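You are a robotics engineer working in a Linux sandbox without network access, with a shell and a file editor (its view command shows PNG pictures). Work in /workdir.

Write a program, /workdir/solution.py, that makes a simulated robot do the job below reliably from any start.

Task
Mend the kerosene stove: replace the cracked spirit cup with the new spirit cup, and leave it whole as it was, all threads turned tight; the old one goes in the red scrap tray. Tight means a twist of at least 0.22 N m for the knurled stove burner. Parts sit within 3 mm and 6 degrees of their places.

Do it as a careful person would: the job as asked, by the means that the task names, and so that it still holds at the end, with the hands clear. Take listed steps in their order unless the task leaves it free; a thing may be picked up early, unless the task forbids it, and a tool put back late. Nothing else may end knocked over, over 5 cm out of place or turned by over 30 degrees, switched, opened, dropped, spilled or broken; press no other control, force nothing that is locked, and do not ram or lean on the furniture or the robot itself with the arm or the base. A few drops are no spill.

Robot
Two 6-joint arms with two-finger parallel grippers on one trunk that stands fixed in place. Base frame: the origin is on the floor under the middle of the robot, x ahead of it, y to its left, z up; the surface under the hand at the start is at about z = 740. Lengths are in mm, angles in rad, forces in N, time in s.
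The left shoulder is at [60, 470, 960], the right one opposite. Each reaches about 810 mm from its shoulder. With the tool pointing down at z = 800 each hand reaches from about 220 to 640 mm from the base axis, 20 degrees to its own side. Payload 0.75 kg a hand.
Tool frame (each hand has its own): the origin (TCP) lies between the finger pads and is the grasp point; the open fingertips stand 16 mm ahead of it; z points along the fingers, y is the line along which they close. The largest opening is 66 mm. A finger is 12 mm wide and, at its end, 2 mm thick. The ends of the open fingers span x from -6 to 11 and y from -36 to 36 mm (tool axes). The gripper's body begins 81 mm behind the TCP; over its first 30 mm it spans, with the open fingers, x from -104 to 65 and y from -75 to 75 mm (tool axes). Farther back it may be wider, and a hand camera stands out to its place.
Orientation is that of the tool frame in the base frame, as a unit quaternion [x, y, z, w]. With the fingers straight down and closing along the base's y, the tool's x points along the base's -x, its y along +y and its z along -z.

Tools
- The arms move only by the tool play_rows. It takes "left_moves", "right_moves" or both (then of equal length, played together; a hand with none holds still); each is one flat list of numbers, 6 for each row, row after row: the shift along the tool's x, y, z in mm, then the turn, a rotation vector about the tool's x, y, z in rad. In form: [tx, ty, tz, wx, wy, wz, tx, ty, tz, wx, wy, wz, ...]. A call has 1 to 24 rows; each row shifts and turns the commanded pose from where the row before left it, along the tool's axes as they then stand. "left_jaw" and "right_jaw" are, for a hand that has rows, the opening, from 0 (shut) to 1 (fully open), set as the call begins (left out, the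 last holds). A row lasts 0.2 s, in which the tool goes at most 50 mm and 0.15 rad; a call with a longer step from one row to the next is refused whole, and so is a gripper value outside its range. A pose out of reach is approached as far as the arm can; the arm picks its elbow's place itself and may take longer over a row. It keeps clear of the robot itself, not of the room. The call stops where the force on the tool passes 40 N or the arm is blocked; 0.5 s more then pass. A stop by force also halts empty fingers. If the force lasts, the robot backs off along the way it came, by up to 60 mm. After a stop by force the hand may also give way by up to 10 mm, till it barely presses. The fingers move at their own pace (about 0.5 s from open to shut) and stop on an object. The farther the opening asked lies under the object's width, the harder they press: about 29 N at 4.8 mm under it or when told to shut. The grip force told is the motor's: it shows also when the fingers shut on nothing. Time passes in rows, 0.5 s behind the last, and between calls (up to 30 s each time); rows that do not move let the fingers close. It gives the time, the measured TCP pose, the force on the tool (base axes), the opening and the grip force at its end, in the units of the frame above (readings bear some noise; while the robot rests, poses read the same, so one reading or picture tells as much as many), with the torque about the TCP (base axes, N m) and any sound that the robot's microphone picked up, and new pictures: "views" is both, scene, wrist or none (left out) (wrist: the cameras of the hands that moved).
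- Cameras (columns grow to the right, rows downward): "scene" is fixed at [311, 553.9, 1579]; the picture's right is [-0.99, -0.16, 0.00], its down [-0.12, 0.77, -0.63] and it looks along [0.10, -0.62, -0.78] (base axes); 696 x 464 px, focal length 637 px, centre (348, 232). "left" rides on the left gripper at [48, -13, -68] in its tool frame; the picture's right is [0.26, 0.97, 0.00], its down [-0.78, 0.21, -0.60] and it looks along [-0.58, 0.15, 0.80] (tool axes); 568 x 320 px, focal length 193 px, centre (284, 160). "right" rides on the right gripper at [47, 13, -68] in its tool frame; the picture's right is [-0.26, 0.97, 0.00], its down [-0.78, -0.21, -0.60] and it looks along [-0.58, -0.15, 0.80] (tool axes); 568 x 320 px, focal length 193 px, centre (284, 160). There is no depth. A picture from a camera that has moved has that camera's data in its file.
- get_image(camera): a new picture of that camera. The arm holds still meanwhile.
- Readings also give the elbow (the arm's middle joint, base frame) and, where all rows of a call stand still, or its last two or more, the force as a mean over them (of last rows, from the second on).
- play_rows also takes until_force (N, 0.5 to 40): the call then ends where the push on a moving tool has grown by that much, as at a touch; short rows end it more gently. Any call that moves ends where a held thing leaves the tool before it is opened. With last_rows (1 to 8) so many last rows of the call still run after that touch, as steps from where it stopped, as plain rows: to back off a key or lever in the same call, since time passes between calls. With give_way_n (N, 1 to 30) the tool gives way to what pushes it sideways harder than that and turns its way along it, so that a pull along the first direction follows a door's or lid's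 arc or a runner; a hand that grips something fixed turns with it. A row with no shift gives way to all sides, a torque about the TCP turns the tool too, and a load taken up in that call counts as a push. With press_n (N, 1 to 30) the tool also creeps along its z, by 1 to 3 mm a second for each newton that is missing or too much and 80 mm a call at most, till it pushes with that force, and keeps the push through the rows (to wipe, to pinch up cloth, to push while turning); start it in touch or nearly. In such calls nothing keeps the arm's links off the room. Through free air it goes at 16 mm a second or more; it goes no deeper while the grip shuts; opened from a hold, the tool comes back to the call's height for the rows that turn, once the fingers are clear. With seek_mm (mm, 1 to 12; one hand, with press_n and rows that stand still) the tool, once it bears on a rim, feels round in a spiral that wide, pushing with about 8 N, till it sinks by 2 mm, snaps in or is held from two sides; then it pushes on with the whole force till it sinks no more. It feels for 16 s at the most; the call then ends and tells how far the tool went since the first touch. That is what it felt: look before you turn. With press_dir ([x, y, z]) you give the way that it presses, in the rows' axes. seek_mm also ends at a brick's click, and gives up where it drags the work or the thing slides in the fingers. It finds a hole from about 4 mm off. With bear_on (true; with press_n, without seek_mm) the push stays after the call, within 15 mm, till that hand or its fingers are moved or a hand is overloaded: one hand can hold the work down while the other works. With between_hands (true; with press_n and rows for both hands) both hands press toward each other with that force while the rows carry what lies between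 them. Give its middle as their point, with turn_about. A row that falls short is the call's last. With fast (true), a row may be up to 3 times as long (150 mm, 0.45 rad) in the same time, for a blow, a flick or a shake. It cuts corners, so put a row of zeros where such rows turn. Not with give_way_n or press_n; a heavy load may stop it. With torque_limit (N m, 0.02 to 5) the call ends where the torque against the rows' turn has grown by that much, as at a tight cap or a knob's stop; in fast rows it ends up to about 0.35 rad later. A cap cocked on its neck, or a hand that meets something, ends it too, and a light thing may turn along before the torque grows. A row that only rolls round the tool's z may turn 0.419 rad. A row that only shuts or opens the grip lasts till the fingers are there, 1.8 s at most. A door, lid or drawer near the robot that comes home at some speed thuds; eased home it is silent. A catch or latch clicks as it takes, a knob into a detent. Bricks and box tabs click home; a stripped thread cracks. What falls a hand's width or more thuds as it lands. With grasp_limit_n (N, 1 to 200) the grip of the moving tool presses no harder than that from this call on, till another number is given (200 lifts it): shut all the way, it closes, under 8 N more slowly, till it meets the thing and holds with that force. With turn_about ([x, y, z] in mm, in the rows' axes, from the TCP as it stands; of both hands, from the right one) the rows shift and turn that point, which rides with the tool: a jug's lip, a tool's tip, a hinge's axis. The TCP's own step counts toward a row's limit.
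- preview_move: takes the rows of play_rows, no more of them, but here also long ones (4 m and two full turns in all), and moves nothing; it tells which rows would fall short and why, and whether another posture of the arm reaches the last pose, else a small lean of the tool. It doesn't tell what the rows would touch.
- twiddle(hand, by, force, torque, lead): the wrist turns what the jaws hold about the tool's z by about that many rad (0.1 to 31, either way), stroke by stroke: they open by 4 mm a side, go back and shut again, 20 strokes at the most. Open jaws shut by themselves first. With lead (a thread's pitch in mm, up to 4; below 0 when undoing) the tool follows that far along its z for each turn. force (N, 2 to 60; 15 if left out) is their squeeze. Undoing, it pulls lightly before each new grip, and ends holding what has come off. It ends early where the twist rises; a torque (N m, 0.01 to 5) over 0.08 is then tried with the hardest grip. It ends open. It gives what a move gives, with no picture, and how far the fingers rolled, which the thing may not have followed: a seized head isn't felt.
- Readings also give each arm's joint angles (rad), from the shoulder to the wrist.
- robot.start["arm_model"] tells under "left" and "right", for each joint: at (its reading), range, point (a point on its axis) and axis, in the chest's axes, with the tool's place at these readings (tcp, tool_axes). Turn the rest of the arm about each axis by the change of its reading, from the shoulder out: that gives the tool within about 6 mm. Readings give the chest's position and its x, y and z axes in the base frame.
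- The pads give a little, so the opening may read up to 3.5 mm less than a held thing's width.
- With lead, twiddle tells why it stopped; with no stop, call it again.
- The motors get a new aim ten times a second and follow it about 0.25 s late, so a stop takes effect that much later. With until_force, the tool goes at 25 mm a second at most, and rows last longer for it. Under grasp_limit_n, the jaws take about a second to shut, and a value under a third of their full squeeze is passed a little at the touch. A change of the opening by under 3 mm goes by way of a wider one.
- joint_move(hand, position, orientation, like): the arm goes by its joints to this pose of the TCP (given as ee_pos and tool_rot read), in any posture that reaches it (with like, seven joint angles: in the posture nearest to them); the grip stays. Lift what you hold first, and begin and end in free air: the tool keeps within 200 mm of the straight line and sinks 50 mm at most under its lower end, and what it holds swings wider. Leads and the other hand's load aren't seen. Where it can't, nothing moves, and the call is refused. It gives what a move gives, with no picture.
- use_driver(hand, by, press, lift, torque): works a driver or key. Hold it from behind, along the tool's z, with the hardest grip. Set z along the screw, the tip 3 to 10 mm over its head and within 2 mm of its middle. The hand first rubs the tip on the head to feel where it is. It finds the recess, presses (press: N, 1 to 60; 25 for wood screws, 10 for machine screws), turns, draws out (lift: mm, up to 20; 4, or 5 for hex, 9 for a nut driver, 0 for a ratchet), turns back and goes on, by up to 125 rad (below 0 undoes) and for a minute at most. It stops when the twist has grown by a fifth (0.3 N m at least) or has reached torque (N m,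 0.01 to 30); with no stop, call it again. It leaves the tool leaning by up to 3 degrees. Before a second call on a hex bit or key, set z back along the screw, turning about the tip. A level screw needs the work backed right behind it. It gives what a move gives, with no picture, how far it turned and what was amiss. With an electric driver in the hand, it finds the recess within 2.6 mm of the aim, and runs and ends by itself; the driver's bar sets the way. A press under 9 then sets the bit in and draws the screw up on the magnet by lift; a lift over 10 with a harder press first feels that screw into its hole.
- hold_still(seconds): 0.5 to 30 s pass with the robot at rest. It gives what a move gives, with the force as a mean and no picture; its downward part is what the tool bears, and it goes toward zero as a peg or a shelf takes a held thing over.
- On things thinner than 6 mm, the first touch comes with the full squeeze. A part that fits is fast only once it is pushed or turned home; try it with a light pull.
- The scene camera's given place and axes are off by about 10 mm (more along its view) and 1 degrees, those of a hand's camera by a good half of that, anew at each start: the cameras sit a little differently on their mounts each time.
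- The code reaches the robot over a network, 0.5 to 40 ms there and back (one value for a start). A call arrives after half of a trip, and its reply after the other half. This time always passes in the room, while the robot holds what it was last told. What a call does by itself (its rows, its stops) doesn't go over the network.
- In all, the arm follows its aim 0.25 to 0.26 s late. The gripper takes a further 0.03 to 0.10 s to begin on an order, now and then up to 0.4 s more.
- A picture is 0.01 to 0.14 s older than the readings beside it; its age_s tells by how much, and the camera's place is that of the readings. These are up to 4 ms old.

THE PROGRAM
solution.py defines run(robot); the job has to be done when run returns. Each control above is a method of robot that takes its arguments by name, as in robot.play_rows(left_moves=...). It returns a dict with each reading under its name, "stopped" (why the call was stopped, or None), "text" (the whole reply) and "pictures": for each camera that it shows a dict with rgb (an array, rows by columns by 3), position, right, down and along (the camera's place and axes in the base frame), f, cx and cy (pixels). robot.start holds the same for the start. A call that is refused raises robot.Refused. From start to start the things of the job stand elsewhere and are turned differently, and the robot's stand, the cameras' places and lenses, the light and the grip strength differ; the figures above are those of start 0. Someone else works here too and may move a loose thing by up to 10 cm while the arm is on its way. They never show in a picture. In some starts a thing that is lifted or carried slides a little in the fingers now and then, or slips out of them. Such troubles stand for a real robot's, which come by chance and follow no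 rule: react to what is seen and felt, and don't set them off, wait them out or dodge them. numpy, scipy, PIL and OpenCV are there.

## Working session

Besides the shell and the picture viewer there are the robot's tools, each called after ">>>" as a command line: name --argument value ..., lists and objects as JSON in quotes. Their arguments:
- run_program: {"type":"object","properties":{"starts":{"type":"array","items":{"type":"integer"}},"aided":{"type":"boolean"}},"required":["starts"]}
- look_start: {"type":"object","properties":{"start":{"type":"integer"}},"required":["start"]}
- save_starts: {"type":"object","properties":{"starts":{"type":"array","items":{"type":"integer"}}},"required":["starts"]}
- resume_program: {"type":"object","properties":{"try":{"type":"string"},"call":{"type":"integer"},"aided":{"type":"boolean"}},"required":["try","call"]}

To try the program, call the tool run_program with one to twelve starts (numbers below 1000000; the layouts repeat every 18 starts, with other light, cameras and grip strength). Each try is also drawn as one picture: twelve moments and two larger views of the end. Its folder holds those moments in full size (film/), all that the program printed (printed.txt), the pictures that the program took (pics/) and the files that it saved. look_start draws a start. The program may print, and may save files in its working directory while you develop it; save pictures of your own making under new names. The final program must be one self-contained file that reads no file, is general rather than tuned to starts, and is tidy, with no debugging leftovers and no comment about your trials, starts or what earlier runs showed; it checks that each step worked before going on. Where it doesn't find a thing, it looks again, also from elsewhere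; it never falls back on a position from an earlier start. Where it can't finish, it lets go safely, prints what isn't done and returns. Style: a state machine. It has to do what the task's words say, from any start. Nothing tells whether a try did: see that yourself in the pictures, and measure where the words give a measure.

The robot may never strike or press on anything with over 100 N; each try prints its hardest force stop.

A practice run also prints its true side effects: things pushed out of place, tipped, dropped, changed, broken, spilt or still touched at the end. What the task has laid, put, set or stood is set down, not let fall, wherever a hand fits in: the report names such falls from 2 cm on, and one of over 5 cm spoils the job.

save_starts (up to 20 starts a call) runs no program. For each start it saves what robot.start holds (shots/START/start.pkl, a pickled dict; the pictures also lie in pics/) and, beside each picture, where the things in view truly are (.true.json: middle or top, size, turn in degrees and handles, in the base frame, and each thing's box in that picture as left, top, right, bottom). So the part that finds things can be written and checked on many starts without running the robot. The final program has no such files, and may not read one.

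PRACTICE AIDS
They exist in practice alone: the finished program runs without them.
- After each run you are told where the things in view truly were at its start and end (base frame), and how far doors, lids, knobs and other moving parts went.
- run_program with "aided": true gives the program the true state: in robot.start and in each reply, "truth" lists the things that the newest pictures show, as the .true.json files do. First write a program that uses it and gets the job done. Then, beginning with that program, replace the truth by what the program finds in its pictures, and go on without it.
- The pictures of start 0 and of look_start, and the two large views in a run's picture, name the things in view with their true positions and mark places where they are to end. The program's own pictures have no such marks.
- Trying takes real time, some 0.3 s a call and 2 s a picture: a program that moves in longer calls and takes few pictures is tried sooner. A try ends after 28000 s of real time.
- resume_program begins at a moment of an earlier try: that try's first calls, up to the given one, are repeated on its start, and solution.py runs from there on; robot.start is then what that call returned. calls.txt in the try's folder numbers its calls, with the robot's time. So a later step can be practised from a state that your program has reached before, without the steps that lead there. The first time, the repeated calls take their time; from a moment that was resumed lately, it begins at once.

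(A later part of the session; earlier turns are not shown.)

```bash
cd /workdir; cat src/e_*.py src/f_*.py
```

```text
# ---------------------------------------------------------------- survey

GRATE_SEAT = 158.2
READING_SPREAD = np.r_[[0.3] * 3, [0.08 * DEG] * 3]


class Survey:
    """One Gaussian estimate of both arms' errors and of where board, stove and grate stand, fed by pictures."""

    SLOTS = {"left": slice(0, 17), "right": slice(17, 34), "board": slice(34, 37), "stove": slice(37, 40),
             "grate": slice(40, 43)}
    SHAPES = {"board": BOARD, "stove": TANK, "grate": GRATE}

    def __init__(self):
        self.values = np.zeros(43)
        self.covariance = np.diag(np.r_[ERROR_SPREAD, ERROR_SPREAD, [300, 300, 1] * 3] ** 2)

    def errors(self, side):
        return self.values[self.SLOTS[side]]

    def place(self, name, values=None):
        x, y, yaw = (self.values if values is None else values)[self.SLOTS[name]]
        return level(x, y, BOARD_Z + GRATE_SEAT * (name == "grate"), yaw)

    def set_place(self, name, frame):
        self.values[self.SLOTS[name]] = *frame[:2, 3], yaw_of(frame)

    def doubt_stove(self, distance, angle):
        slot = self.SLOTS["stove"]
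        self.covariance[slot, slot] += np.diag([distance, distance, angle]) ** 2

    def anchor_board(self):
        """From now on all places count from the board, so that later pictures leave them as they are."""
        slot = self.SLOTS["board"]
        self.covariance -= 0.9999 * self.covariance[:, slot] @ np.linalg.solve(self.covariance[slot, slot], self.covariance[slot])

    def _fit(self, picture, scene, guess, reaches, screens=()):
        information = np.diag(np.r_[np.zeros(43), READING_SPREAD ** -2])
        information[:43, :43] = np.linalg.inv(self.covariance)
        values, information, counts = fit_edges([picture], scene, np.r_[guess, np.zeros(6)],
                                                np.r_[self.values, np.zeros(6)], information, reaches, screens)
        return values, np.linalg.inv(information)[:43, :43], counts

    def camera(self, arm, values):
        errors = values[self.SLOTS[arm.side]]
        return nudged(arm.true_pose(arm.angles, errors) @ arm.mount(errors), np.r_[values[43:], np.zeros(6)][:6])

    def sight(self, arm, picture, names, guess=None, reaches=(4, 3, 2, 2), screens=(), shapes=SHAPES):
        """Fits the named things in the picture without taking the result over."""
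        def scene(values, _):
            view = inverse(self.camera(arm, values))
            return [(shapes[name], view @ self.place(name, values)) for name in names]

        return self._fit(picture, scene, self.values if guess is None else guess, reaches, screens)

    def learn(self, arm, picture, names, **options):
        """Fits the named things and takes the result over if enough of their edges are found."""
        values, covariance, counts = self.sight(arm, picture, names, **options)
        good = counts[0, 0] >= 25 and np.all(counts[:, 0] >= 0.5 * counts[:, 1] - 4)
        if good:
            self.values[:], self.covariance = values[:43], covariance
            picture.camera = self.camera(arm, values)
        return good

    def learn_mount(self, arm, picture):
        """Finds the camera's place on the hand from the outline of the fingers."""
        fingers, slot = finger_shape(arm.width), self.SLOTS[arm.side]
        picture.camera = arm.mount()
        _, frame = picture.search(fingers, [np.eye(4)], lattice(span(18, 1.5), span(14, 1), span(18, 1.5)), 3, DARK, least=1)
        _, frame = picture.search(fingers, [frame], lattice(span(3, 0.5), span(2, 0.5), span(3, 0.5)), 1, DARK, least=1)
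        guess = self.values.copy()
        guess[slot][MOUNT][:3] -= frame[:3, 3]
        values, covariance, counts = self._fit(picture, lambda v, _: [(fingers, inverse(arm.mount(v[slot])))], guess, (4, 3, 2, 2))
        good = counts[0, 0] > 0.65 * max(counts[0, 1], 60)
        if good:
            self.values[:], self.covariance = values[:43], covariance
        arm.blank_fingers(picture)
        picture.camera = arm.tool @ arm.mount()
        return good

    def guess_for(self, arm, camera):
        """The estimate, with the wrist's zeros and the arm's shift changed so that the camera has that pose."""
        guess = self.values.copy()
        errors = guess[self.SLOTS[arm.side]]
        for _ in range(3):
            errors[3:6] += np.linalg.solve(arm.forward(arm.angles)[1][3:, 3:], gap(camera, self.camera(arm, guess))[3:])
            errors[SHIFT] += gap(camera, self.camera(arm, guess))[:3]
        return guess

    @staticmethod
    def spot_ring(picture):
        """The rough place of the grate's dark ring, or None."""
        tiles = [level(x, y, BOARD_Z + GRATE_SEAT) for x in range(220, 700, 90) for y in range(-400, 700, 90)]
        score, frame = picture.search(RING, tiles, lattice(span(45, 3), span(45, 3), span(10, 10)), 1.5, DARK, least=0.75)
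        return frame if score > 0.25 else None

    def register(self, arm, picture, ring):
        """From a close view, finds grate, stove and board one after the other, and the hand's true pose with them."""
        _, ring = picture.search(RING, [ring], lattice(span(48, 2), span(48, 2), span(20, 4)), 2, DARK)
        for name in self.SHAPES:
            self.set_place(name, ring)
        guess = self.guess_for(arm, raised(picture.camera, BOARD_Z + GRATE_SEAT - ring[2, 3]))

        def refine(names, **options):
            guess[:] = self.sight(arm, picture, names, guess, **options)[0][:43]
            picture.camera = self.camera(arm, guess)

        def find(name, yaws, shifts, blur, tint=None, screens=(), near="grate"):
            frames = [at_height(self.place(near, guess), self.place(name)[2, 3]) @ level(0, 0, 0, yaw) for yaw in yaws]
            self.set_place(name, picture.search(self.SHAPES[name], frames, shifts, blur, tint, screens=screens, least=0.35)[1])
            guess[self.SLOTS[name]] = self.values[self.SLOTS[name]]

        refine(["grate"], reaches=(5, 4, 3, 3), shapes={"grate": RING})
        find("grate", span(30, 1) * DEG, lattice(span(1, 1), span(1, 1)), 1)
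        refine(["grate"])
        find("board", span(90, 3) * DEG, lattice(span(100, 8), span(320, 8)), 4, WOOD)
        find("board", span(3, 0.5) * DEG, lattice(span(12, 2), span(12, 2)), 2, WOOD, near="board")
        refine(["grate", "board"], reaches=(12, 8, 6, 4, 3, 2))
        grate = [(GRATE, self.place("grate", guess))]
        find("stove", span(60, 0.5) * DEG, lattice(span(3, 1), span(3, 1)), 1, screens=grate)
        return self.learn(arm, picture, ["grate", "stove", "board"], guess=guess, reaches=(3, 3, 2, 2))

    def enrol(self, arm, picture, screens):
        """Finds the errors of the second arm from a picture of the board and stove, whose places are known."""
        board, frames = self.place("board"), []
        for zeros in lattice(*[span(8, 2) * DEG] * 3):
            errors = arm.errors.copy()
            errors[3:6] = zeros
            frames.append(picture.camera @ inverse(arm.true_pose(arm.angles, errors) @ arm.mount()) @ board)
        _, frame = picture.search(BOARD, frames, lattice(*[span(10, 10)] * 3), 4, WOOD, least=0.35)
        guess = self.guess_for(arm, board @ inverse(frame) @ picture.camera)
        guess = self.sight(arm, picture, ["board"], guess, (12, 8, 6, 4, 3))[0][:43]
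        picture.camera = self.camera(arm, guess)
        return self.learn(arm, picture, ["board", "stove"], guess=guess, reaches=(6, 4, 3, 2, 2), screens=screens)

    def follow_stove(self, arm, picture, riders, screens, wide=False):
        """Finds the stove anew near its last place; riders are (shape, height) of the parts on it."""
        last, before, tries = self.place("stove"), self.covariance.copy(), []
        for stages in ([], [(120, 60, 4)] * wide + [(12, 60, 2)]):
            frame = last
            for distance, angle, step in stages + [(2, 2, 0.5)]:
                hiding = [*screens, *((shape, raised(frame, height)) for shape, height in riders)]
                frames = [frame @ level(0, 0, 0, yaw) for yaw in span(angle, step) * DEG]
                _, frame = picture.search(TANK, frames, lattice(*[span(distance, step)] * 2), max(step, 1), screens=hiding)
            jump, guess = gap(frame, last), self.values.copy()
            guess[self.SLOTS["stove"]] = *frame[:2, 3], wrapped(yaw_of(frame), 120 * DEG)
            self.doubt_stove(0.2 + size(jump[:2]), 0.004 + abs(jump[5]))
            matched, visible = self.sight(arm, picture, ["stove", "board"], guess, screens=hiding)[2][0]
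            tries.append((matched / (visible + 20), guess, hiding, self.covariance))
            self.covariance = before.copy()
        _, guess, hiding, self.covariance = max(tries, key=lambda entry: entry[0])
        if self.learn(arm, picture, ["stove", "board"], guess=guess, screens=hiding):
            return True
        self.covariance = before
        return False


# ---------------------------------------------------------------- the bench

WORK_YAW = -30 * DEG
TRAY_FLOOR = 4.0
ASKEW = 8 * DEG


def tilts(most):
    """The angles, in degrees, by which a hand may be tilted from the vertical."""
    return [tilt for tilt in (0, -6, 6, -12, 12, -20, 20, -28, 28, -42, 42, -48, 48) if abs(tilt) <= most]


class Thing:
    """Something loose: how it looks, at which leans (degrees) it can rest, and where it was seen last."""

    def __init__(self, name, shape, paint, symmetry=0, rests=(0, 90, 180)):
        self.name, self.shape, self.paint, self.rests = name, shape, paint, np.array(rests)
        self.yaws = span(symmetry / 2, 5) * DEG
        self.radius, self.height = np.linalg.norm(shape.points[:, :2], axis=1).max(), shape.points[:, 2].max()
        self.least_view = 0.25 if shape is GRATE else 0.45
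        self.frame, self.fallen = None, False

    @property
    def middle(self):
        return carry(self.frame, UP * self.height / 2)

    def distance(self, one, other):
        """How far the thing's middle at one pose is from that at the other."""
        return size(carry(one - other, UP * self.height / 2))

    def centred(self, middle, yaw, lean):
        return level(*middle, yaw) @ pitched(lean) @ pose(-UP * self.height / 2)

    def resting(self, place, yaw, lean):
        """The pose at which the thing touches the floor, with its middle over that place on it."""
        frame = self.centred(place, yaw, lean)
        return raised(frame, place[2] - min(frame[2, 3], carry(frame, self.shape.points)[:, 2].min()))

    def attitudes(self):
        """The yaws and leans in which it is to be looked for."""
        return [(yaw, lean * DEG) for lean in (self.rests if self.fallen else [0])
                for yaw in (span(180, 20)[1:] * DEG if lean % 180 else self.yaws[::2])]


class Part(Thing):
    """A part of the stove.

    seat: height of its underside over the board when fitted; entry, clear: how far above that its close fit begins
    and it comes free; tips, beside: how high on it and how far from its axis the fingertips go; across, opening:
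    the jaws' width on it and round it; spot: where on the board it is put aside.
    """

    def __init__(self, name, shape, paint, seat, entry, clear, tips, across, opening, spot, beside=0.0, **looks):
        super().__init__(name, shape, paint, **looks)
        self.seat, self.entry, self.clear, self.tips = seat, entry, clear, tips
        self.across, self.opening, self.spot, self.beside = across, opening, spot, beside
        self.seated = True

    def grasp(self, frame, yaw, tilt):
        """The tool's pose on the part at that pose."""
        aside = carry(pointing_down(0, 0, 0, yaw), (self.beside, 0, 0)) @ frame[:3, :3] * [1, 1, 0]
        return pointing_down(*carry(frame, aside + UP * (self.tips + 5)), yaw) @ pitched(tilt) @ pose(-PAD)

    def grip(self, yaw=WORK_YAW, tilt=0.0):
        """The tool's pose in the part's frame."""
        return self.grasp(np.eye(4), yaw, tilt)

    def backed_off(self, tool, distance):
        """The tool's pose, drawn back along the fingers till their tips are that far behind the part."""
        frame = np.eye(4) if self.frame is None else self.frame
        overlap = FINGERTIP - carry(inverse(tool) @ frame, self.shape.points)[:, 2].min()
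        return tool @ pose((0, 0, -distance - np.clip(overlap, 0, 35)))

    def fills(self, width):
        return width > 0.4 * self.across and abs(width - self.across) < 4.5


class Bench:
    """What stands where, and where a hand has room."""

    def __init__(self):
        self.survey = Survey()
        cup = dict(seat=84, entry=17.8, clear=18, tips=3, across=49, opening=57, spot=(-110, 0))
        self.old_cup, self.new_cup = Part("cracked cup", CUP, GREEN, **cup), Part("new cup", CUP, BRASS, **cup)
        upper = [Part("burner", BURNER, BRASS, seat=86, entry=15.8, clear=16, tips=20, across=37, opening=47,
                      spot=(-90, 135), beside=3, rests=(0, 63, 90, 129, 180)),
                 Part("wind collar", COLLAR, STEEL, seat=119.2, entry=6.6, clear=14, tips=9.5, across=56.5,
                      opening=FULLY_OPEN, spot=(-110, 300)),
                 Part("inner cap", INNER_CAP, COPPER, seat=125.9, entry=7.3, clear=8, tips=8, across=22, opening=33,
                      spot=(-15, 165)),
                 Part("outer cap", OUTER_CAP, STEEL, seat=121.2, entry=4.6, clear=27, tips=18, across=34.7, opening=44,
                      spot=(55, 165)),
                 Part("grate", GRATE, BLACK, seat=GRATE_SEAT, entry=10.3, clear=11, tips=5, across=3.5, opening=16,
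                      spot=(30, 300), beside=24, symmetry=60, rests=[0])]
        self.burner, self.grate = upper[0], upper[-1]
        self.stack, self.mended = [self.old_cup, *upper], [self.new_cup, *upper]
        self.tray = Thing("scrap tray", TRAY, RED, symmetry=180, rests=[0])
        self.things = [self.tray, self.old_cup, *self.mended]
        self.lifted = None
        self.thread = "tight"

    @property
    def stove(self):
        return self.survey.place("stove")

    @property
    def board(self):
        return self.survey.place("board")

    def seat(self, part):
        return raised(self.stove, part.seat)

    def placed(self, but=None):
        """Shapes and poses of the things that stand somewhere known."""
        return [(thing.shape, level(*self.seat(thing)[:3, 3], yaw_of(thing.frame))
                 if thing in self.stack and thing.seated else thing.frame)
                for thing in self.things if thing not in (but, self.lifted) and thing.frame is not None]

    def obstacles(self, but=None):
        return np.vstack([carry(self.stove, STOVE_CLOUD), carry(self.board, BOARD_PEG),
                          *(carry(frame, shape.points[::3]) for shape, frame in self.placed(but))])

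    def room(self, arm, tool):
        return clearance(tool, hand_boxes(arm.side, FULLY_OPEN), self.obstacles())

    def misfit(self, part):
        """How far the part was seen off its seat: sideways and upward in mm, and its lean in degrees."""
        offset = inverse(self.seat(part)) @ part.frame
        return np.array([size(offset[:2, 3]), offset[2, 3], lean_of(offset) / DEG])

    def askew_poses(self, part):
        """The part's seat, and the ways in which it may lean there."""
        seat = self.seat(part)
        middle, leans = carry(seat, UP * part.height / 2), np.arange(8, 20 if part is self.grate else 100, 15) * DEG
        return [seat] + [part.centred(middle, yaw, lean) @ level(0, 0, 0, yaw_of(seat) - yaw)
                         for lean in leans for yaw in span(180, 15 / np.sin(lean))[1:] * DEG]

    def note_on_stove(self, part, frame):
        part.frame = frame
        part.seated = bool(np.all(self.misfit(part) < (2.6, 9 if part is self.burner else 2.6, 3.5)))

    def in_tray(self, thing):
        if thing.frame is None or self.tray.frame is None or thing in (self.tray, *self.stack):
            return False
        return bool(np.all(np.abs(carry(inverse(self.tray.frame), thing.middle)) < (45, 35, 26)))

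    def undone(self):
        """What is still lacking, in words."""
        lacks = [f"the {part.name} is not fitted" for part in self.mended if part not in self.stack or not part.seated]
        lacks += ["the burner is not tight"] * (self.thread != "tight")
        return lacks + ["the cracked cup is not in the tray"] * (not self.in_tray(self.old_cup))

    def floor(self, thing):
        """The point under the thing on the board, the table or the tray's floor."""
        return floor_under(thing.middle, self.board) + UP * TRAY_FLOOR * self.in_tray(thing)

    def at_rest(self, thing):
        """The thing's pose, set square on the floor."""
        lean = min(thing.rests * DEG, key=lambda rest: abs(rest - lean_of(thing.frame)))
        return thing.resting(self.floor(thing), heading(thing.frame) if lean else yaw_of(thing.frame), lean)

    def skew(self, part, angle):
        """How many degrees from the right way up that angle leaves the part; scrap may as well be upside down."""
        return min(angle, 180 - angle) if part is self.old_cup else angle

    def best_pose(self, arm, part, choices, opening, suits=lambda tool: True):
        """Of (cost, tool pose) pairs, the cheapest pose that suits, is within reach and leaves room, or None."""
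        leaflet = carry(self.board, lattice([BOARD_HALF[0] + 55], span(380, 20), [30, 90, 150, 210]))
        obstacles, boxes = np.vstack([self.obstacles(part), leaflet]), hand_boxes(arm.side, opening)
        least, best = np.inf, None
        for cost, tool in sorted(choices, key=lambda choice: choice[0]):
            if cost >= least:
                break
            if arm.slack(tool) > 4 and headroom(tool, boxes[-2:]) > 3:
                room = min(clearance(tool, boxes, obstacles), headroom(tool, boxes[-2:]) + 10,
                           np.linalg.norm(arm.forearm(tool)[:, None] - obstacles, axis=2).min() - FOREARM_RADIUS)
                cost += 3 * max(22 - room, 0) + 30 * max(7 - room, 0)
                if room > (0.5 if part.fallen else 3) and cost < least and arm.reaches(tool) and suits(tool):
                    least, best = cost, tool
        return best

    def grasp_pose(self, arm, part, frame, most_tilt, most_skew=180):
        """How to grasp the part at that pose, as nearly along its axis as may be, or None."""
        yaws = yaw_of(frame) + WORK_YAW + span(180, 60 if part is self.grate else 10) * DEG
        if np.sin(lean_of(frame)) > ASKEW and part is not self.grate:
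            yaws = heading(frame) + np.array([0, np.pi])
        choices = []
        for yaw, tilt in itertools.product(yaws, tilts(most_tilt)):
            tool = part.grasp(frame, yaw, tilt * DEG)
            skew = self.skew(part, slant(inverse(tool) @ frame))
            if skew <= most_skew:
                choices.append((abs(wrapped(yaw - WORK_YAW)) / DEG / 3 + 8 * skew, tool))
        return self.best_pose(arm, part, choices, part.opening)

    def release_pose(self, arm, part, held, places, rest, most_tilt, suits=lambda tool: True):
        """How to set the held part down, leaning by about rest, at one of these places (best the first), or None."""
        square = level(0, 0, 0, -yaw_of(inverse(held))) @ inverse(held)
        rest = max((rest, -rest), key=lambda lean: lean_of(pitched(lean * DEG) @ square))
        ahead, choices = WORK_YAW if arm.side == "left" else -WORK_YAW, []
        for tilt in tilts(most_tilt):
            tool = part.resting(ORIGIN, ahead, (rest + tilt) * DEG) @ square
            choices += [(15 * number + abs(yaw) / 6 + 10 * abs(tilt), level(*place, yaw * DEG) @ tool)
                        for number, place in enumerate(places) for yaw in span(180, 15)]
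        return self.best_pose(arm, part, choices, part.opening, suits)

    def free_spot(self, arm, part, held, taker):
        """A pose on the bare board at which the arm can set the part down and the taker can pick it up, or None.

        A part that is held too skew to be stood up is laid so that the next grasp is a better one.
        """
        spots = carry(self.board, lattice(*(np.arange(-half, half, 12) for half in BOARD_HALF - part.radius - 10)))
        room = np.linalg.norm(spots[:, None, :2] - self.obstacles(part)[:, :2], axis=2).min(1) - part.radius
        costs = np.linalg.norm(spots - carry(self.board, (*part.spot, 0)), axis=1) + 6 * np.maximum(40 - room, 0)
        spots = spots[room > 18][np.argsort(costs[room > 18])]

        def suits(tool):
            return self.grasp_pose(taker, part, tool @ held, 48 if skew else tilt, skew - 35 if skew else 28) is not None

        for rest, tilt in itertools.product(part.rests[np.abs(part.rests - slant(held)) < 56], (0, 12, 20)):
            skew = self.skew(part, rest)
            grips = [(spot, level(*spot) @ part.grip()) for spot in spots]
            near = [spot for spot, grip in grips if min(arm.slack(grip), taker.slack(grip) + 2.5 * tilt) > 12]
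            for spot in near[:20] + near[20::15]:
                tool = self.release_pose(arm, part, held, [spot], rest, 6, suits)
                if tool is not None:
                    return tool @ held
        return None

    def tray_pose(self, arm, held, most_tilt=28):
        """How to set the cracked cup down in the tray, or None."""
        toward = np.sign(carry(inverse(self.tray.frame), arm.shoulder)) * [16, 8, 0]
        places = carry(self.tray.frame, np.outer([0, 0.5, 1], toward) + UP * TRAY_FLOOR)
        return self.release_pose(arm, self.old_cup, held, places, 180 * (slant(held) > 90), most_tilt)

    def fitting_pose(self, part, held):
        """The tool's pose at which the held part sits on its seat."""
        yaw = WORK_YAW - yaw_of(inverse(held))
        if part is self.grate:
            yaw -= wrapped(yaw, 60 * DEG)
        return self.seat(part) @ level(0, 0, 0, yaw) @ inverse(held)

    def can_fit(self, arm, part, held):
        """Whether the part is held so that camera and gripper body stay clear of the stove's legs."""
        tool = self.fitting_pose(part, held)
        room = clearance(tool, hand_boxes(arm.side, part.opening)[-2:], carry(self.stove, STOVE_CLOUD))
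        return arm.side == "left" and room > 2 and slant(held) < 10 and arm.slack(tool) > 4

    def scrapper(self, left, right):
        """The arm that reaches the tray with the least tilt."""
        for tilt, arm in itertools.product((12, 20, 28), (left, right)):
            if self.tray_pose(arm, inverse(self.old_cup.grip()), tilt) is not None:
                return arm
        raise Trouble("the tray is out of reach")

    def taker(self, part, left, right):
        """The arm that is to pick the part up, and how."""
        arms = (right, left) if part is self.old_cup and self.scrapper(left, right) is right else (left, right)
        frame = pose(part.frame[:3, 3], self.at_rest(part)[:3, :3])
        for tilt, arm in itertools.product((20, 28) if lean_of(frame) < ASKEW else [48], arms):
            tool = self.grasp_pose(arm, part, frame, tilt)
            if tool is not None:
                return arm, tool
        raise Trouble(f"no hand gets at the {part.name}")

    def crossing(self, arm, goal, load):
        """The ends of the lowest level way on which the hand and its load clear everything, up to over the goal."""
        boxes = hand_boxes(arm.side, arm.width if len(load) else FULLY_OPEN)
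        if len(load):
            boxes = np.vstack([boxes, [[load.min(0), load.max(0)]]])
        start, change, obstacles = arm.tool, arm.solve(arm.drawn_in(goal)) - arm.angles, self.obstacles()
        shares = np.linspace(0, 1, 2 + int(size(gap(goal, start)[:2]) / 15 + abs(change[5]) / 0.15))
        attitudes = [arm.true_pose(arm.angles + t * change, arm.errors)[:3, :3] for t in shares]
        for z in max(start[2, 3], goal[2, 3]) + np.arange(0, 260, 6):
            ends = [arm.drawn_in(at_height(frame, z)) for frame in (start, goal)]
            way = (pose((1 - t) * ends[0][:3, 3] + t * ends[1][:3, 3], axes) for t, axes in zip(shares, attitudes))
            if all(min(clearance(tool, boxes, obstacles), headroom(tool, boxes)) > 16 for tool in way):
                break
        return ends


def slant(held):
    """By how many degrees a held part's axis is off the fingers."""
    return 180 - lean_of(held) / DEG


def headroom(tool, boxes):
    """How high the lowest corner of the boxes is over the board."""
    return (boxes * tool[2, :3]).min(1).sum(1).min() + tool[2, 3] - BOARD_Z


def clearance(tool, boxes, obstacles):
    points = carry(inverse(tool), obstacles)[:, None]
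    return np.linalg.norm(np.maximum(np.maximum(boxes[:, 0] - points, points - boxes[:, 1]), 0), axis=2).min()
```

```bash
cd /workdir; cat src/g_*.py
```

```text
# ---------------------------------------------------------------- skills

SURE, LIKELY = 0.55, 0.38
STROKE = 336 * DEG
PRESS = 15.0
TWIST_AIM, TWIST_TIGHT = 0.36, 0.28


class Worker:
    """The arms' skills. One arm works at a time; held is the pose of its part in the tool frame, or None."""

    def __init__(self, robot):
        self.robot, self.bench = robot, Bench()
        self.survey = self.bench.survey
        self.left, self.right = (Arm(robot, side, self.survey.errors(side)) for side in ("left", "right"))
        self.arm, self.part, self.held = self.left, None, None
        self.right_enrolled, self.idle_twists = False, []
        self.troubles, self.setbacks = 0, 0

    def travel(self, goal, stay_up=False):
        """Goes up, across and down to the pose; an empty hand opens once it is up."""
        load = [] if self.held is None else carry(self.held, self.part.shape.points)
        up, over = self.bench.crossing(self.arm, goal, load)
        if up[2, 3] > self.arm.tool[2, 3] + 3:
            self.arm.move(up, step=20, rest=0)
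        while stay_up and self.bench.room(self.arm, self.arm.drawn_in(goal)) < 20:
            goal = raised(goal, 10)
        jaw = FULLY_OPEN if self.held is None else None
        if over[2, 3] > goal[2, 3] + 3:
            self.arm.move(over, rest=0, jaw=jaw)
        self.arm.move(goal, step=22, jaw=jaw)

    def use(self, arm):
        """Sends the other arm home; the right arm finds its bearings when it is first needed."""
        if arm is not self.arm:
            self.travel(self.arm.home)
            self.arm = arm
        x, y = self.bench.stove[:2, 3]
        for back, aside, yaw in [(40, 190, 30), (80, 230, -15), (0, 150, 0), (60, 260, 50)]:
            if arm is self.left or self.right_enrolled:
                return
            self.travel(pointing_down(x - back, y - aside, 1020, yaw * DEG))
            picture = arm.snapshot()
            self.right_enrolled = self.survey.learn_mount(arm, picture) and self.survey.enrol(arm, picture, self.bench.placed())
        if not self.right_enrolled:
            raise Trouble("the right hand's camera doesn't find the board")

    def carried(self):
        return [] if self.held is None else [(self.part.shape, self.arm.tool @ self.held)]

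    def screens(self, thing):
        return [(TANK, self.bench.stove), *self.bench.placed(but=thing), *self.carried()]

    def see_stove(self, picture):
        """Brings the stove's place up to date, from higher up if it is not where it was; tells how far it has moved."""
        before, riders = self.bench.stove, [(part.shape, part.seat) for part in self.bench.stack]
        seen = self.survey.follow_stove(self.arm, picture, riders, self.carried())
        for back, yaw in () if seen else ((0, -30), (60, 30), (-30, -100)):
            self.travel(pointing_down(before[0, 3] - back, before[1, 3], 1020, yaw * DEG))
            seen = self.survey.follow_stove(self.arm, self.arm.look(), riders, self.carried(), wide=True)
            if seen:
                return np.inf
        if not seen:
            raise Trouble("the stove is not to be seen")
        return size(gap(self.bench.stove, before)[:2])

    def see_held(self, picture):
        """Measures how the part sits in the fingers."""
        part, camera, picture.camera = self.part, picture.camera, self.arm.mount()
        grips = [pose(PAD) @ pitched(tilt) @ pose(-PAD) @ self.held for tilt in span(56, 4) * DEG]
        quality, held = picture.find(part, grips, lattice(span(10, 1), [0], span(12, 1)), (2, 0.4, 2, 0.6, 2.5, 1),
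                                     expected=self.held, tries=12)
        picture.camera = camera
        if quality < SURE - 0.1:
            raise Trouble(f"the {part.name} is not to be seen in the hand")
        self.held = held

    def see_on_stove(self, picture, part):
        """Looks for the part at and round its seat, also askew; tells whether it is there."""
        seat = self.bench.seat(part) @ level(0, 0, 0, yaw_of(part.frame) - yaw_of(self.bench.stove))
        screens = self.bench.placed(but=part)
        quality, frame = picture.find(part, [seat @ level(0, 0, 0, yaw) for yaw in part.yaws],
                                      lattice(span(3, 1), span(3, 1), np.arange(0, part.entry + 2, 2)),
                                      (0.7, 0.7, 2, 1.5, 1.5, 3), screens, expected=seat)
        if quality >= SURE:
            self.bench.note_on_stove(part, frame)
        return quality >= SURE

    def spot(self, picture, thing, least=SURE):
        """Looks for a loose thing, first where it was and then all over the board; tells whether it is seen."""
        spread, screens, quality = (3, 3, 1.5, 1, 1, 8), self.screens(thing), 0
        if thing.frame is not None:
            last = self.bench.at_rest(thing)
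            quality, frame = picture.find(thing, [last], lattice(span(12, 1), span(12, 1)), spread, screens, last)
        if quality < 0.8 and (least < SURE or not thing.fallen):
            elsewhere = (picture.without(screens) if thing.fallen else picture).scan(thing, self.bench.board, spread, screens)
            if elsewhere[0] > quality + 0.05 and (quality < least or thing.distance(elsewhere[1], frame) > 8):
                quality, frame = elsewhere
        if quality >= least:
            thing.frame = frame
        return quality >= least

    def look_at(self, point, height, yaw, slope=0.3):
        self.travel(pointing_down(*point + UP * height, yaw * DEG) @ pose((slope * height - 28, 0, 0)), stay_up=True)
        return self.arm.look()

    def examine(self, part, frames, heights, spread):
        """Looks at a fallen part from three sides; gives the pose near one of the frames that fits best, or None."""
        middle = carry(frames[0], UP * part.height / 2)
        pictures = [self.look_at(middle, 100, yaw, 0.55) for yaw in (-90, 0, 90)]
        shifts, screens = lattice(span(20, 2), span(20, 2), heights), self.screens(part)
        quality, frame = max((picture.find(part, frames, shifts, spread, screens, frames[0], 12,
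                                           [other for other in pictures if other is not picture])
                              for picture in pictures), key=lambda entry: entry[0])
        return frame if quality >= SURE else None

    def search(self, thing):
        """Looks for a loose thing from one viewpoint after another, and from close by at whatever resembles it."""
        self.use(self.arm)
        board = self.bench.board
        near = carry(board, (-60, -150, 0)) if thing.frame is None else floor_under(thing.middle, board)
        points = carry(board, lattice([-80, 70], [-270, -110, 110, 270]))
        for number, point in enumerate([near, *sorted(points, key=lambda point: size(point - near))]):
            yaw = (0, -60, 60)[number % 3]
            if not self.spot(self.look_at(point, 250, yaw), thing, LIKELY):
                continue
            if thing.fallen:
                floor = self.bench.floor(thing)
                frames = [thing.resting(floor, *attitude) for attitude in thing.attitudes()]
                thing.frame = self.examine(thing, frames, [0], (3, 3, 1, 2, 2, 10))
                if thing.frame is not None:
                    return
            elif self.spot(self.look_at(thing.frame[:3, 3], 120, yaw), thing):
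                return
        thing.fallen = True
        raise Trouble(f"the {thing.name} is not to be seen")

    def reach_round(self, tool):
        """Brings the open fingers round the part."""
        self.arm.settle(self.part.backed_off(tool, 5), tolerance=1.3, height_tolerance=3, step=12, jaw=self.part.opening)
        self.arm.settle(tool, step=5)

    def close(self):
        self.arm.jaws(0)
        if not self.part.fills(self.arm.width):
            raise Trouble(f"the fingers have missed the {self.part.name}")

    def lift(self, height):
        """Takes the gripped part straight up."""
        self.held = inverse(self.arm.tool) @ self.part.frame
        self.bench.lifted, self.setbacks = self.part, 0
        self.part.fallen = slant(self.held) > 10 and self.part.fallen
        self.arm.move(raised(self.arm.tool, height), step=4)
        if not self.part.fills(self.arm.width):
            raise Trouble(f"the {self.part.name} has slipped")

    def let_go(self):
        """Opens the fingers without a push on them and draws them back till the part is in view."""
        if self.held is not None:
            self.part.frame, self.held, self.bench.lifted = self.arm.tool @ self.held, None, None
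        self.arm.relax()
        self.arm.jaws(self.part.opening)
        self.arm.move(self.part.backed_off(self.arm.tool, 25), step=8)

    def stroke(self, angle, **options):
        """Takes a new grip on the burner and turns it anticlockwise, bearing down so that the tank stays put."""
        arm, seat = self.arm, self.bench.seat(self.part)
        arm.relax()
        arm.jaws(self.part.opening)
        arm.roll(-np.sign(angle) * STROKE / 2 - arm.angles[5])
        self.idle_twists.append(abs(arm.twist))
        arm.settle(raised(seat, 3) @ self.part.grip(yaw_of(inverse(seat) @ arm.tool)), 1.1, 2.5, step=8)
        self.close()
        arm.bear_down(PRESS)
        return arm.roll(angle, rate=abs(angle) / 21.5, **options)

    def tighten(self):
        """Turns the gripped burner on in small steps; gives the twist, less the wrist's friction, that it bore twice."""
        twists = [0.0, 0.0]
        for step in range(13):
            self.arm.bear_down(PRESS + 3)
            self.arm.roll(-1.3 * DEG)
            twists = sorted([*twists, self.arm.twist - np.mean(self.idle_twists)])
            if twists[-2] >= TWIST_AIM or (step > 3 and twists[-1] < 0.1):
                break
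        return twists[-2]

    def over_stove(self):
        """Takes the empty hand over the part's seat and gives a picture from there."""
        for _ in range(3):
            self.travel(raised(self.bench.seat(self.part) @ self.part.grip(), self.part.height - self.part.tips + 30))
            picture = self.arm.look()
            if self.see_stove(picture) < 12:
                return picture
        raise Trouble("the stove doesn't stay in place")


# ---------------------------------------------------------------- states

MOST_STEPS, MOST_TROUBLES = 220, 16


class Job(Worker):
    """The state machine. Each method is a state and returns the next one."""

    def survey_bench(self):
        self.right.move(self.right.home)
        picture = Picture(self.robot.start["pictures"]["left"])
        for x, y, yaw in ((330, 150, 0), (400, 50, 30), (400, 280, -30), (300, 0, 0)):
            self.survey.learn_mount(self.left, picture)
            ring = self.survey.spot_ring(picture)
            if ring is not None:
                self.left.move(pointing_down(ring[0, 3] - 20, ring[1, 3], 1010, yaw * DEG))
                if self.survey.register(self.left, self.left.look(), ring):
                    return self.look_round
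            self.left.move(pointing_down(x, y, 1100, yaw * DEG))
            picture = self.left.snapshot()
        raise Trouble("the stove is not to be found")

    def look_round(self):
        bench, views = self.bench, 0
        for x, y, z, yaw in ((-60, 170, 990, -70), (-30, 0, 990, 60), (-40, -60, 990, -10), (0, 0, 980, -90)):
            self.left.move(bench.stove @ pointing_down(x, y, z - BOARD_Z, yaw * DEG))
            picture = self.left.snapshot()
            self.survey.learn_mount(self.left, picture)
            views += self.survey.learn(self.left, picture, ["grate", "stove", "board"], reaches=(8, 6, 4, 3, 2, 2))
            if views == 3:
                break
        self.survey.anchor_board()
        for part in bench.stack:
            part.frame = bench.seat(part)
        bench.grate.frame = self.survey.place("grate")
        for thing in (bench.tray, bench.new_cup):
            self.spot(picture, thing, LIKELY)
        return self.choose

    def choose(self):
        bench = self.bench
        for thing in (bench.tray, bench.new_cup):
            if thing.frame is None:
                self.search(thing)
        if bench.stack:
            self.part = bench.stack[-1]
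            if bench.stack != bench.mended[:len(bench.stack)] or not self.part.seated:
                return self.unscrew if self.part is bench.burner and bench.thread != "free" else self.take_off
            if self.part is bench.burner and bench.thread != "tight":
                return self.screw_in
        if not bench.in_tray(bench.old_cup):
            self.part = bench.old_cup
        elif len(bench.stack) < len(bench.mended):
            self.part = bench.mended[len(bench.stack)]
        else:
            return self.inspect
        return self.pick_up

    def unscrew(self):
        self.use(self.left)
        self.over_stove()
        self.reach_round(raised(self.bench.seat(self.part), 3) @ self.part.grip())
        self.bench.thread = "loose"
        easy_strokes = 0
        for _ in range(6):
            if easy_strokes < 4:
                self.stroke(STROKE)
                easy_strokes += abs(self.arm.twist) < TWIST_TIGHT
        self.let_go()
        if not self.see_on_stove(self.over_stove(), self.part) or self.bench.misfit(self.part)[1] < 3.5:
            raise Trouble("the burner has not risen off its thread")
        self.bench.thread = "free"
        return self.take_off

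    def take_off(self):
        part, bench = self.part, self.bench
        self.use(self.left)
        if not self.see_on_stove(self.over_stove(), part):
            raise Trouble(f"the {part.name} is not to be seen on the stove")
        yaw = yaw_of(bench.stove) + wrapped(yaw_of(part.frame) - yaw_of(bench.stove), 60 * DEG) * (part is bench.grate)
        tool = part.grasp(part.frame, yaw + WORK_YAW, 0)
        if lean_of(part.frame) > ASKEW:
            tool = bench.grasp_pose(self.left, part, part.frame, 28)
            if tool is None:
                raise Trouble(f"no hand gets at the {part.name}")
            self.travel(part.backed_off(tool, 20))
        self.reach_round(tool)
        self.close()
        bench.stack.remove(part)
        self.lift(part.clear + 8)
        return self.deliver

    def pick_up(self):
        part, bench = self.part, self.bench
        arm, tool = self.bench.taker(part, self.left, self.right)
        self.use(arm)
        self.travel(part.backed_off(tool, 35))
        before = part.frame
        if not self.spot(arm.look(), part):
            self.search(part)
            return self.pick_up
        if size(gap(part.frame, before)[:3]) + 50 * size((part.frame - before)[:3, 2]) > 10:
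            return self.pick_up
        frame, tilt = pose(part.frame[:3, 3], bench.at_rest(part)[:3, :3]), np.arcsin(tool[2, 0])
        self.reach_round(part.grasp(frame, yaw_of(tool) + wrapped(heading(frame) - heading(before), 60 * DEG), tilt))
        self.close()
        self.lift(12)
        return self.deliver

    def deliver(self):
        bench = self.bench
        if self.part is bench.old_cup:
            return self.scrap
        due = bench.stack + [self.part] == bench.mended[:len(bench.stack) + 1]
        return self.fit if due and bench.can_fit(self.arm, self.part, self.held) else self.put_aside

    def put_aside(self):
        part, bench, arm = self.part, self.bench, self.arm
        taker = bench.scrapper(self.left, self.right) if part is bench.old_cup else self.left
        target = bench.free_spot(arm, part, self.held, taker)
        if target is None:
            raise Trouble(f"there is no room for the {part.name}")
        self.travel(raised(target @ inverse(self.held), 22))
        self.see_held(arm.look())
        if arm.touch_down(target @ inverse(self.held)) > 7:
            raise Trouble(f"something lies under the {part.name}")
        self.let_go()
        if not self.spot(arm.look(), part):
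            self.search(part)
        return self.choose

    def scrap(self):
        bench, arm = self.bench, self.arm
        tool, scrapper = bench.tray_pose(arm, self.held), bench.scrapper(self.left, self.right)
        if tool is None or arm is not scrapper and bench.free_spot(arm, self.part, self.held, scrapper) is not None:
            return self.put_aside
        self.travel(raised(tool, 70))
        before, picture = bench.tray.frame, arm.look()
        self.see_held(picture)
        if not self.spot(picture, bench.tray):
            self.search(bench.tray)
            return self.scrap
        tool = bench.tray_pose(arm, self.held)
        if tool is None or size(gap(bench.tray.frame, before)[:2]) > 12:
            return self.scrap
        self.travel(raised(tool, 8))
        if arm.touch_down(tool) > 10:
            raise Trouble("the cracked cup doesn't get down into the tray")
        self.let_go()
        if not self.spot(arm.look(), self.part):
            self.search(self.part)
        return self.choose

    def fit(self):
        part, bench, arm = self.part, self.bench, self.arm
        self.travel(raised(bench.fitting_pose(part, self.held), part.clear + 16))
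        picture = arm.look()
        self.see_held(picture)
        if self.see_stove(picture) > 12 or not bench.can_fit(arm, part, self.held):
            return self.deliver
        tool = bench.fitting_pose(part, self.held)
        arm.settle(raised(tool, part.entry + 3), tolerance=0.55, step=5)
        arm.sink(tool[2, 3] + part.entry - 4.5)
        caught = arm.tool[2, 3] > tool[2, 3] + part.entry - 3
        if caught or arm.touch_down(tool) > (8 if part is bench.burner else 2.5):
            raise Trouble(f"the {part.name} doesn't go down on its seat")
        self.let_go()
        return self.locate

    def screw_in(self):
        part, bench = self.part, self.bench
        self.over_stove()
        self.reach_round(raised(bench.seat(part), 3) @ part.grip())
        bench.thread = "loose"
        for strokes, angle in enumerate([STROKE] * 3 + [STROKE / 3] * 7):
            if self.stroke(-angle, torque_limit=0.12) and self.tighten() >= TWIST_TIGHT:
                break
        else:
            raise Trouble("the burner is not tight yet")
        self.let_go()
        if not self.see_on_stove(self.over_stove(), part):
            raise Trouble("the burner is not to be seen on the stove")
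        if strokes < 2 and bench.misfit(part)[1] > 2.5:
            print("The burner has caught before the end of its thread.")
            return self.unscrew
        bench.thread = "tight"
        return self.choose

    def recover(self):
        """After trouble: a part that is still held is drawn back, else the hand is freed."""
        arm, part = self.arm, self.part
        if part is None:
            return self.survey_bench if self.bench.grate.frame is None else self.choose
        if self.held is not None and part.fills(arm.width):
            arm.move(raised(arm.tool, part.clear + 10), step=5)
            self.setbacks += 1
            return self.deliver if self.setbacks < 4 else self.unload
        part.fallen |= self.held is not None
        self.let_go()
        return self.locate

    def unload(self):
        """Sets the held part down by feel, when nothing else has worked with this grip on it."""
        target = self.bench.free_spot(self.arm, self.part, self.held, self.arm)
        if target is not None and self.setbacks < 6:
            self.travel(raised(target @ inverse(self.held), 20))
        self.arm.sink(TABLE_Z, steps=50)
        self.let_go()
        self.part.fallen = True
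        return self.locate

    def locate(self):
        """Finds out where the part that the hand has left has come to rest."""
        part, bench = self.part, self.bench
        below = [other for other in bench.stack if other is not part]
        if part.frame is None or size(gap(bench.stove, part.frame)[:2]) < 75:
            part.frame = bench.seat(part) if part.frame is None else part.frame
            bench.stack, part.seated = below + [part], True
            self.use(self.left)
            if self.see_on_stove(self.over_stove(), part) and part.seated and not part.fallen:
                return self.choose
            frame = self.examine(part, bench.askew_poses(part), np.arange(0, 30, 6), (3, 3, 4, 8, 8, 8))
            part.fallen = True
            if frame is not None:
                bench.note_on_stove(part, frame)
                return self.choose
            part.frame = bench.stove
        bench.stack = below
        part.frame = bench.at_rest(part)
        self.search(part)
        return self.choose

    def inspect(self):
        """A last look into the tray."""
        self.part = self.bench.old_cup
        self.search(self.bench.tray)
        self.search(self.part)
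        return None if self.bench.in_tray(self.part) else self.choose

    def withdraw(self):
        if self.part is not None and self.arm.width < self.part.opening - 2:
            self.let_go()
        self.travel(self.arm.home)

    def step(self, state):
        """Runs one state and gives the next one."""
        try:
            return state()
        except (Trouble, self.robot.Refused, np.linalg.LinAlgError) as trouble:
            print(f"Trouble in {state.__name__}: {trouble}")
            self.troubles += 1
            return self.recover


def run(robot):
    job = Job(robot)
    state, steps = job.survey_bench, 0
    while state is not None and steps < MOST_STEPS and job.troubles < MOST_TROUBLES:
        state, steps = job.step(state), steps + 1
    if job.held is not None and job.part.fills(job.arm.width):
        job.step(job.unload)
    job.step(job.withdraw)
    lacks = job.bench.undone()
    print(f"Not done: {'; '.join(lacks)}." if lacks else "The stove is mended and the cracked cup lies in the tray.")
```

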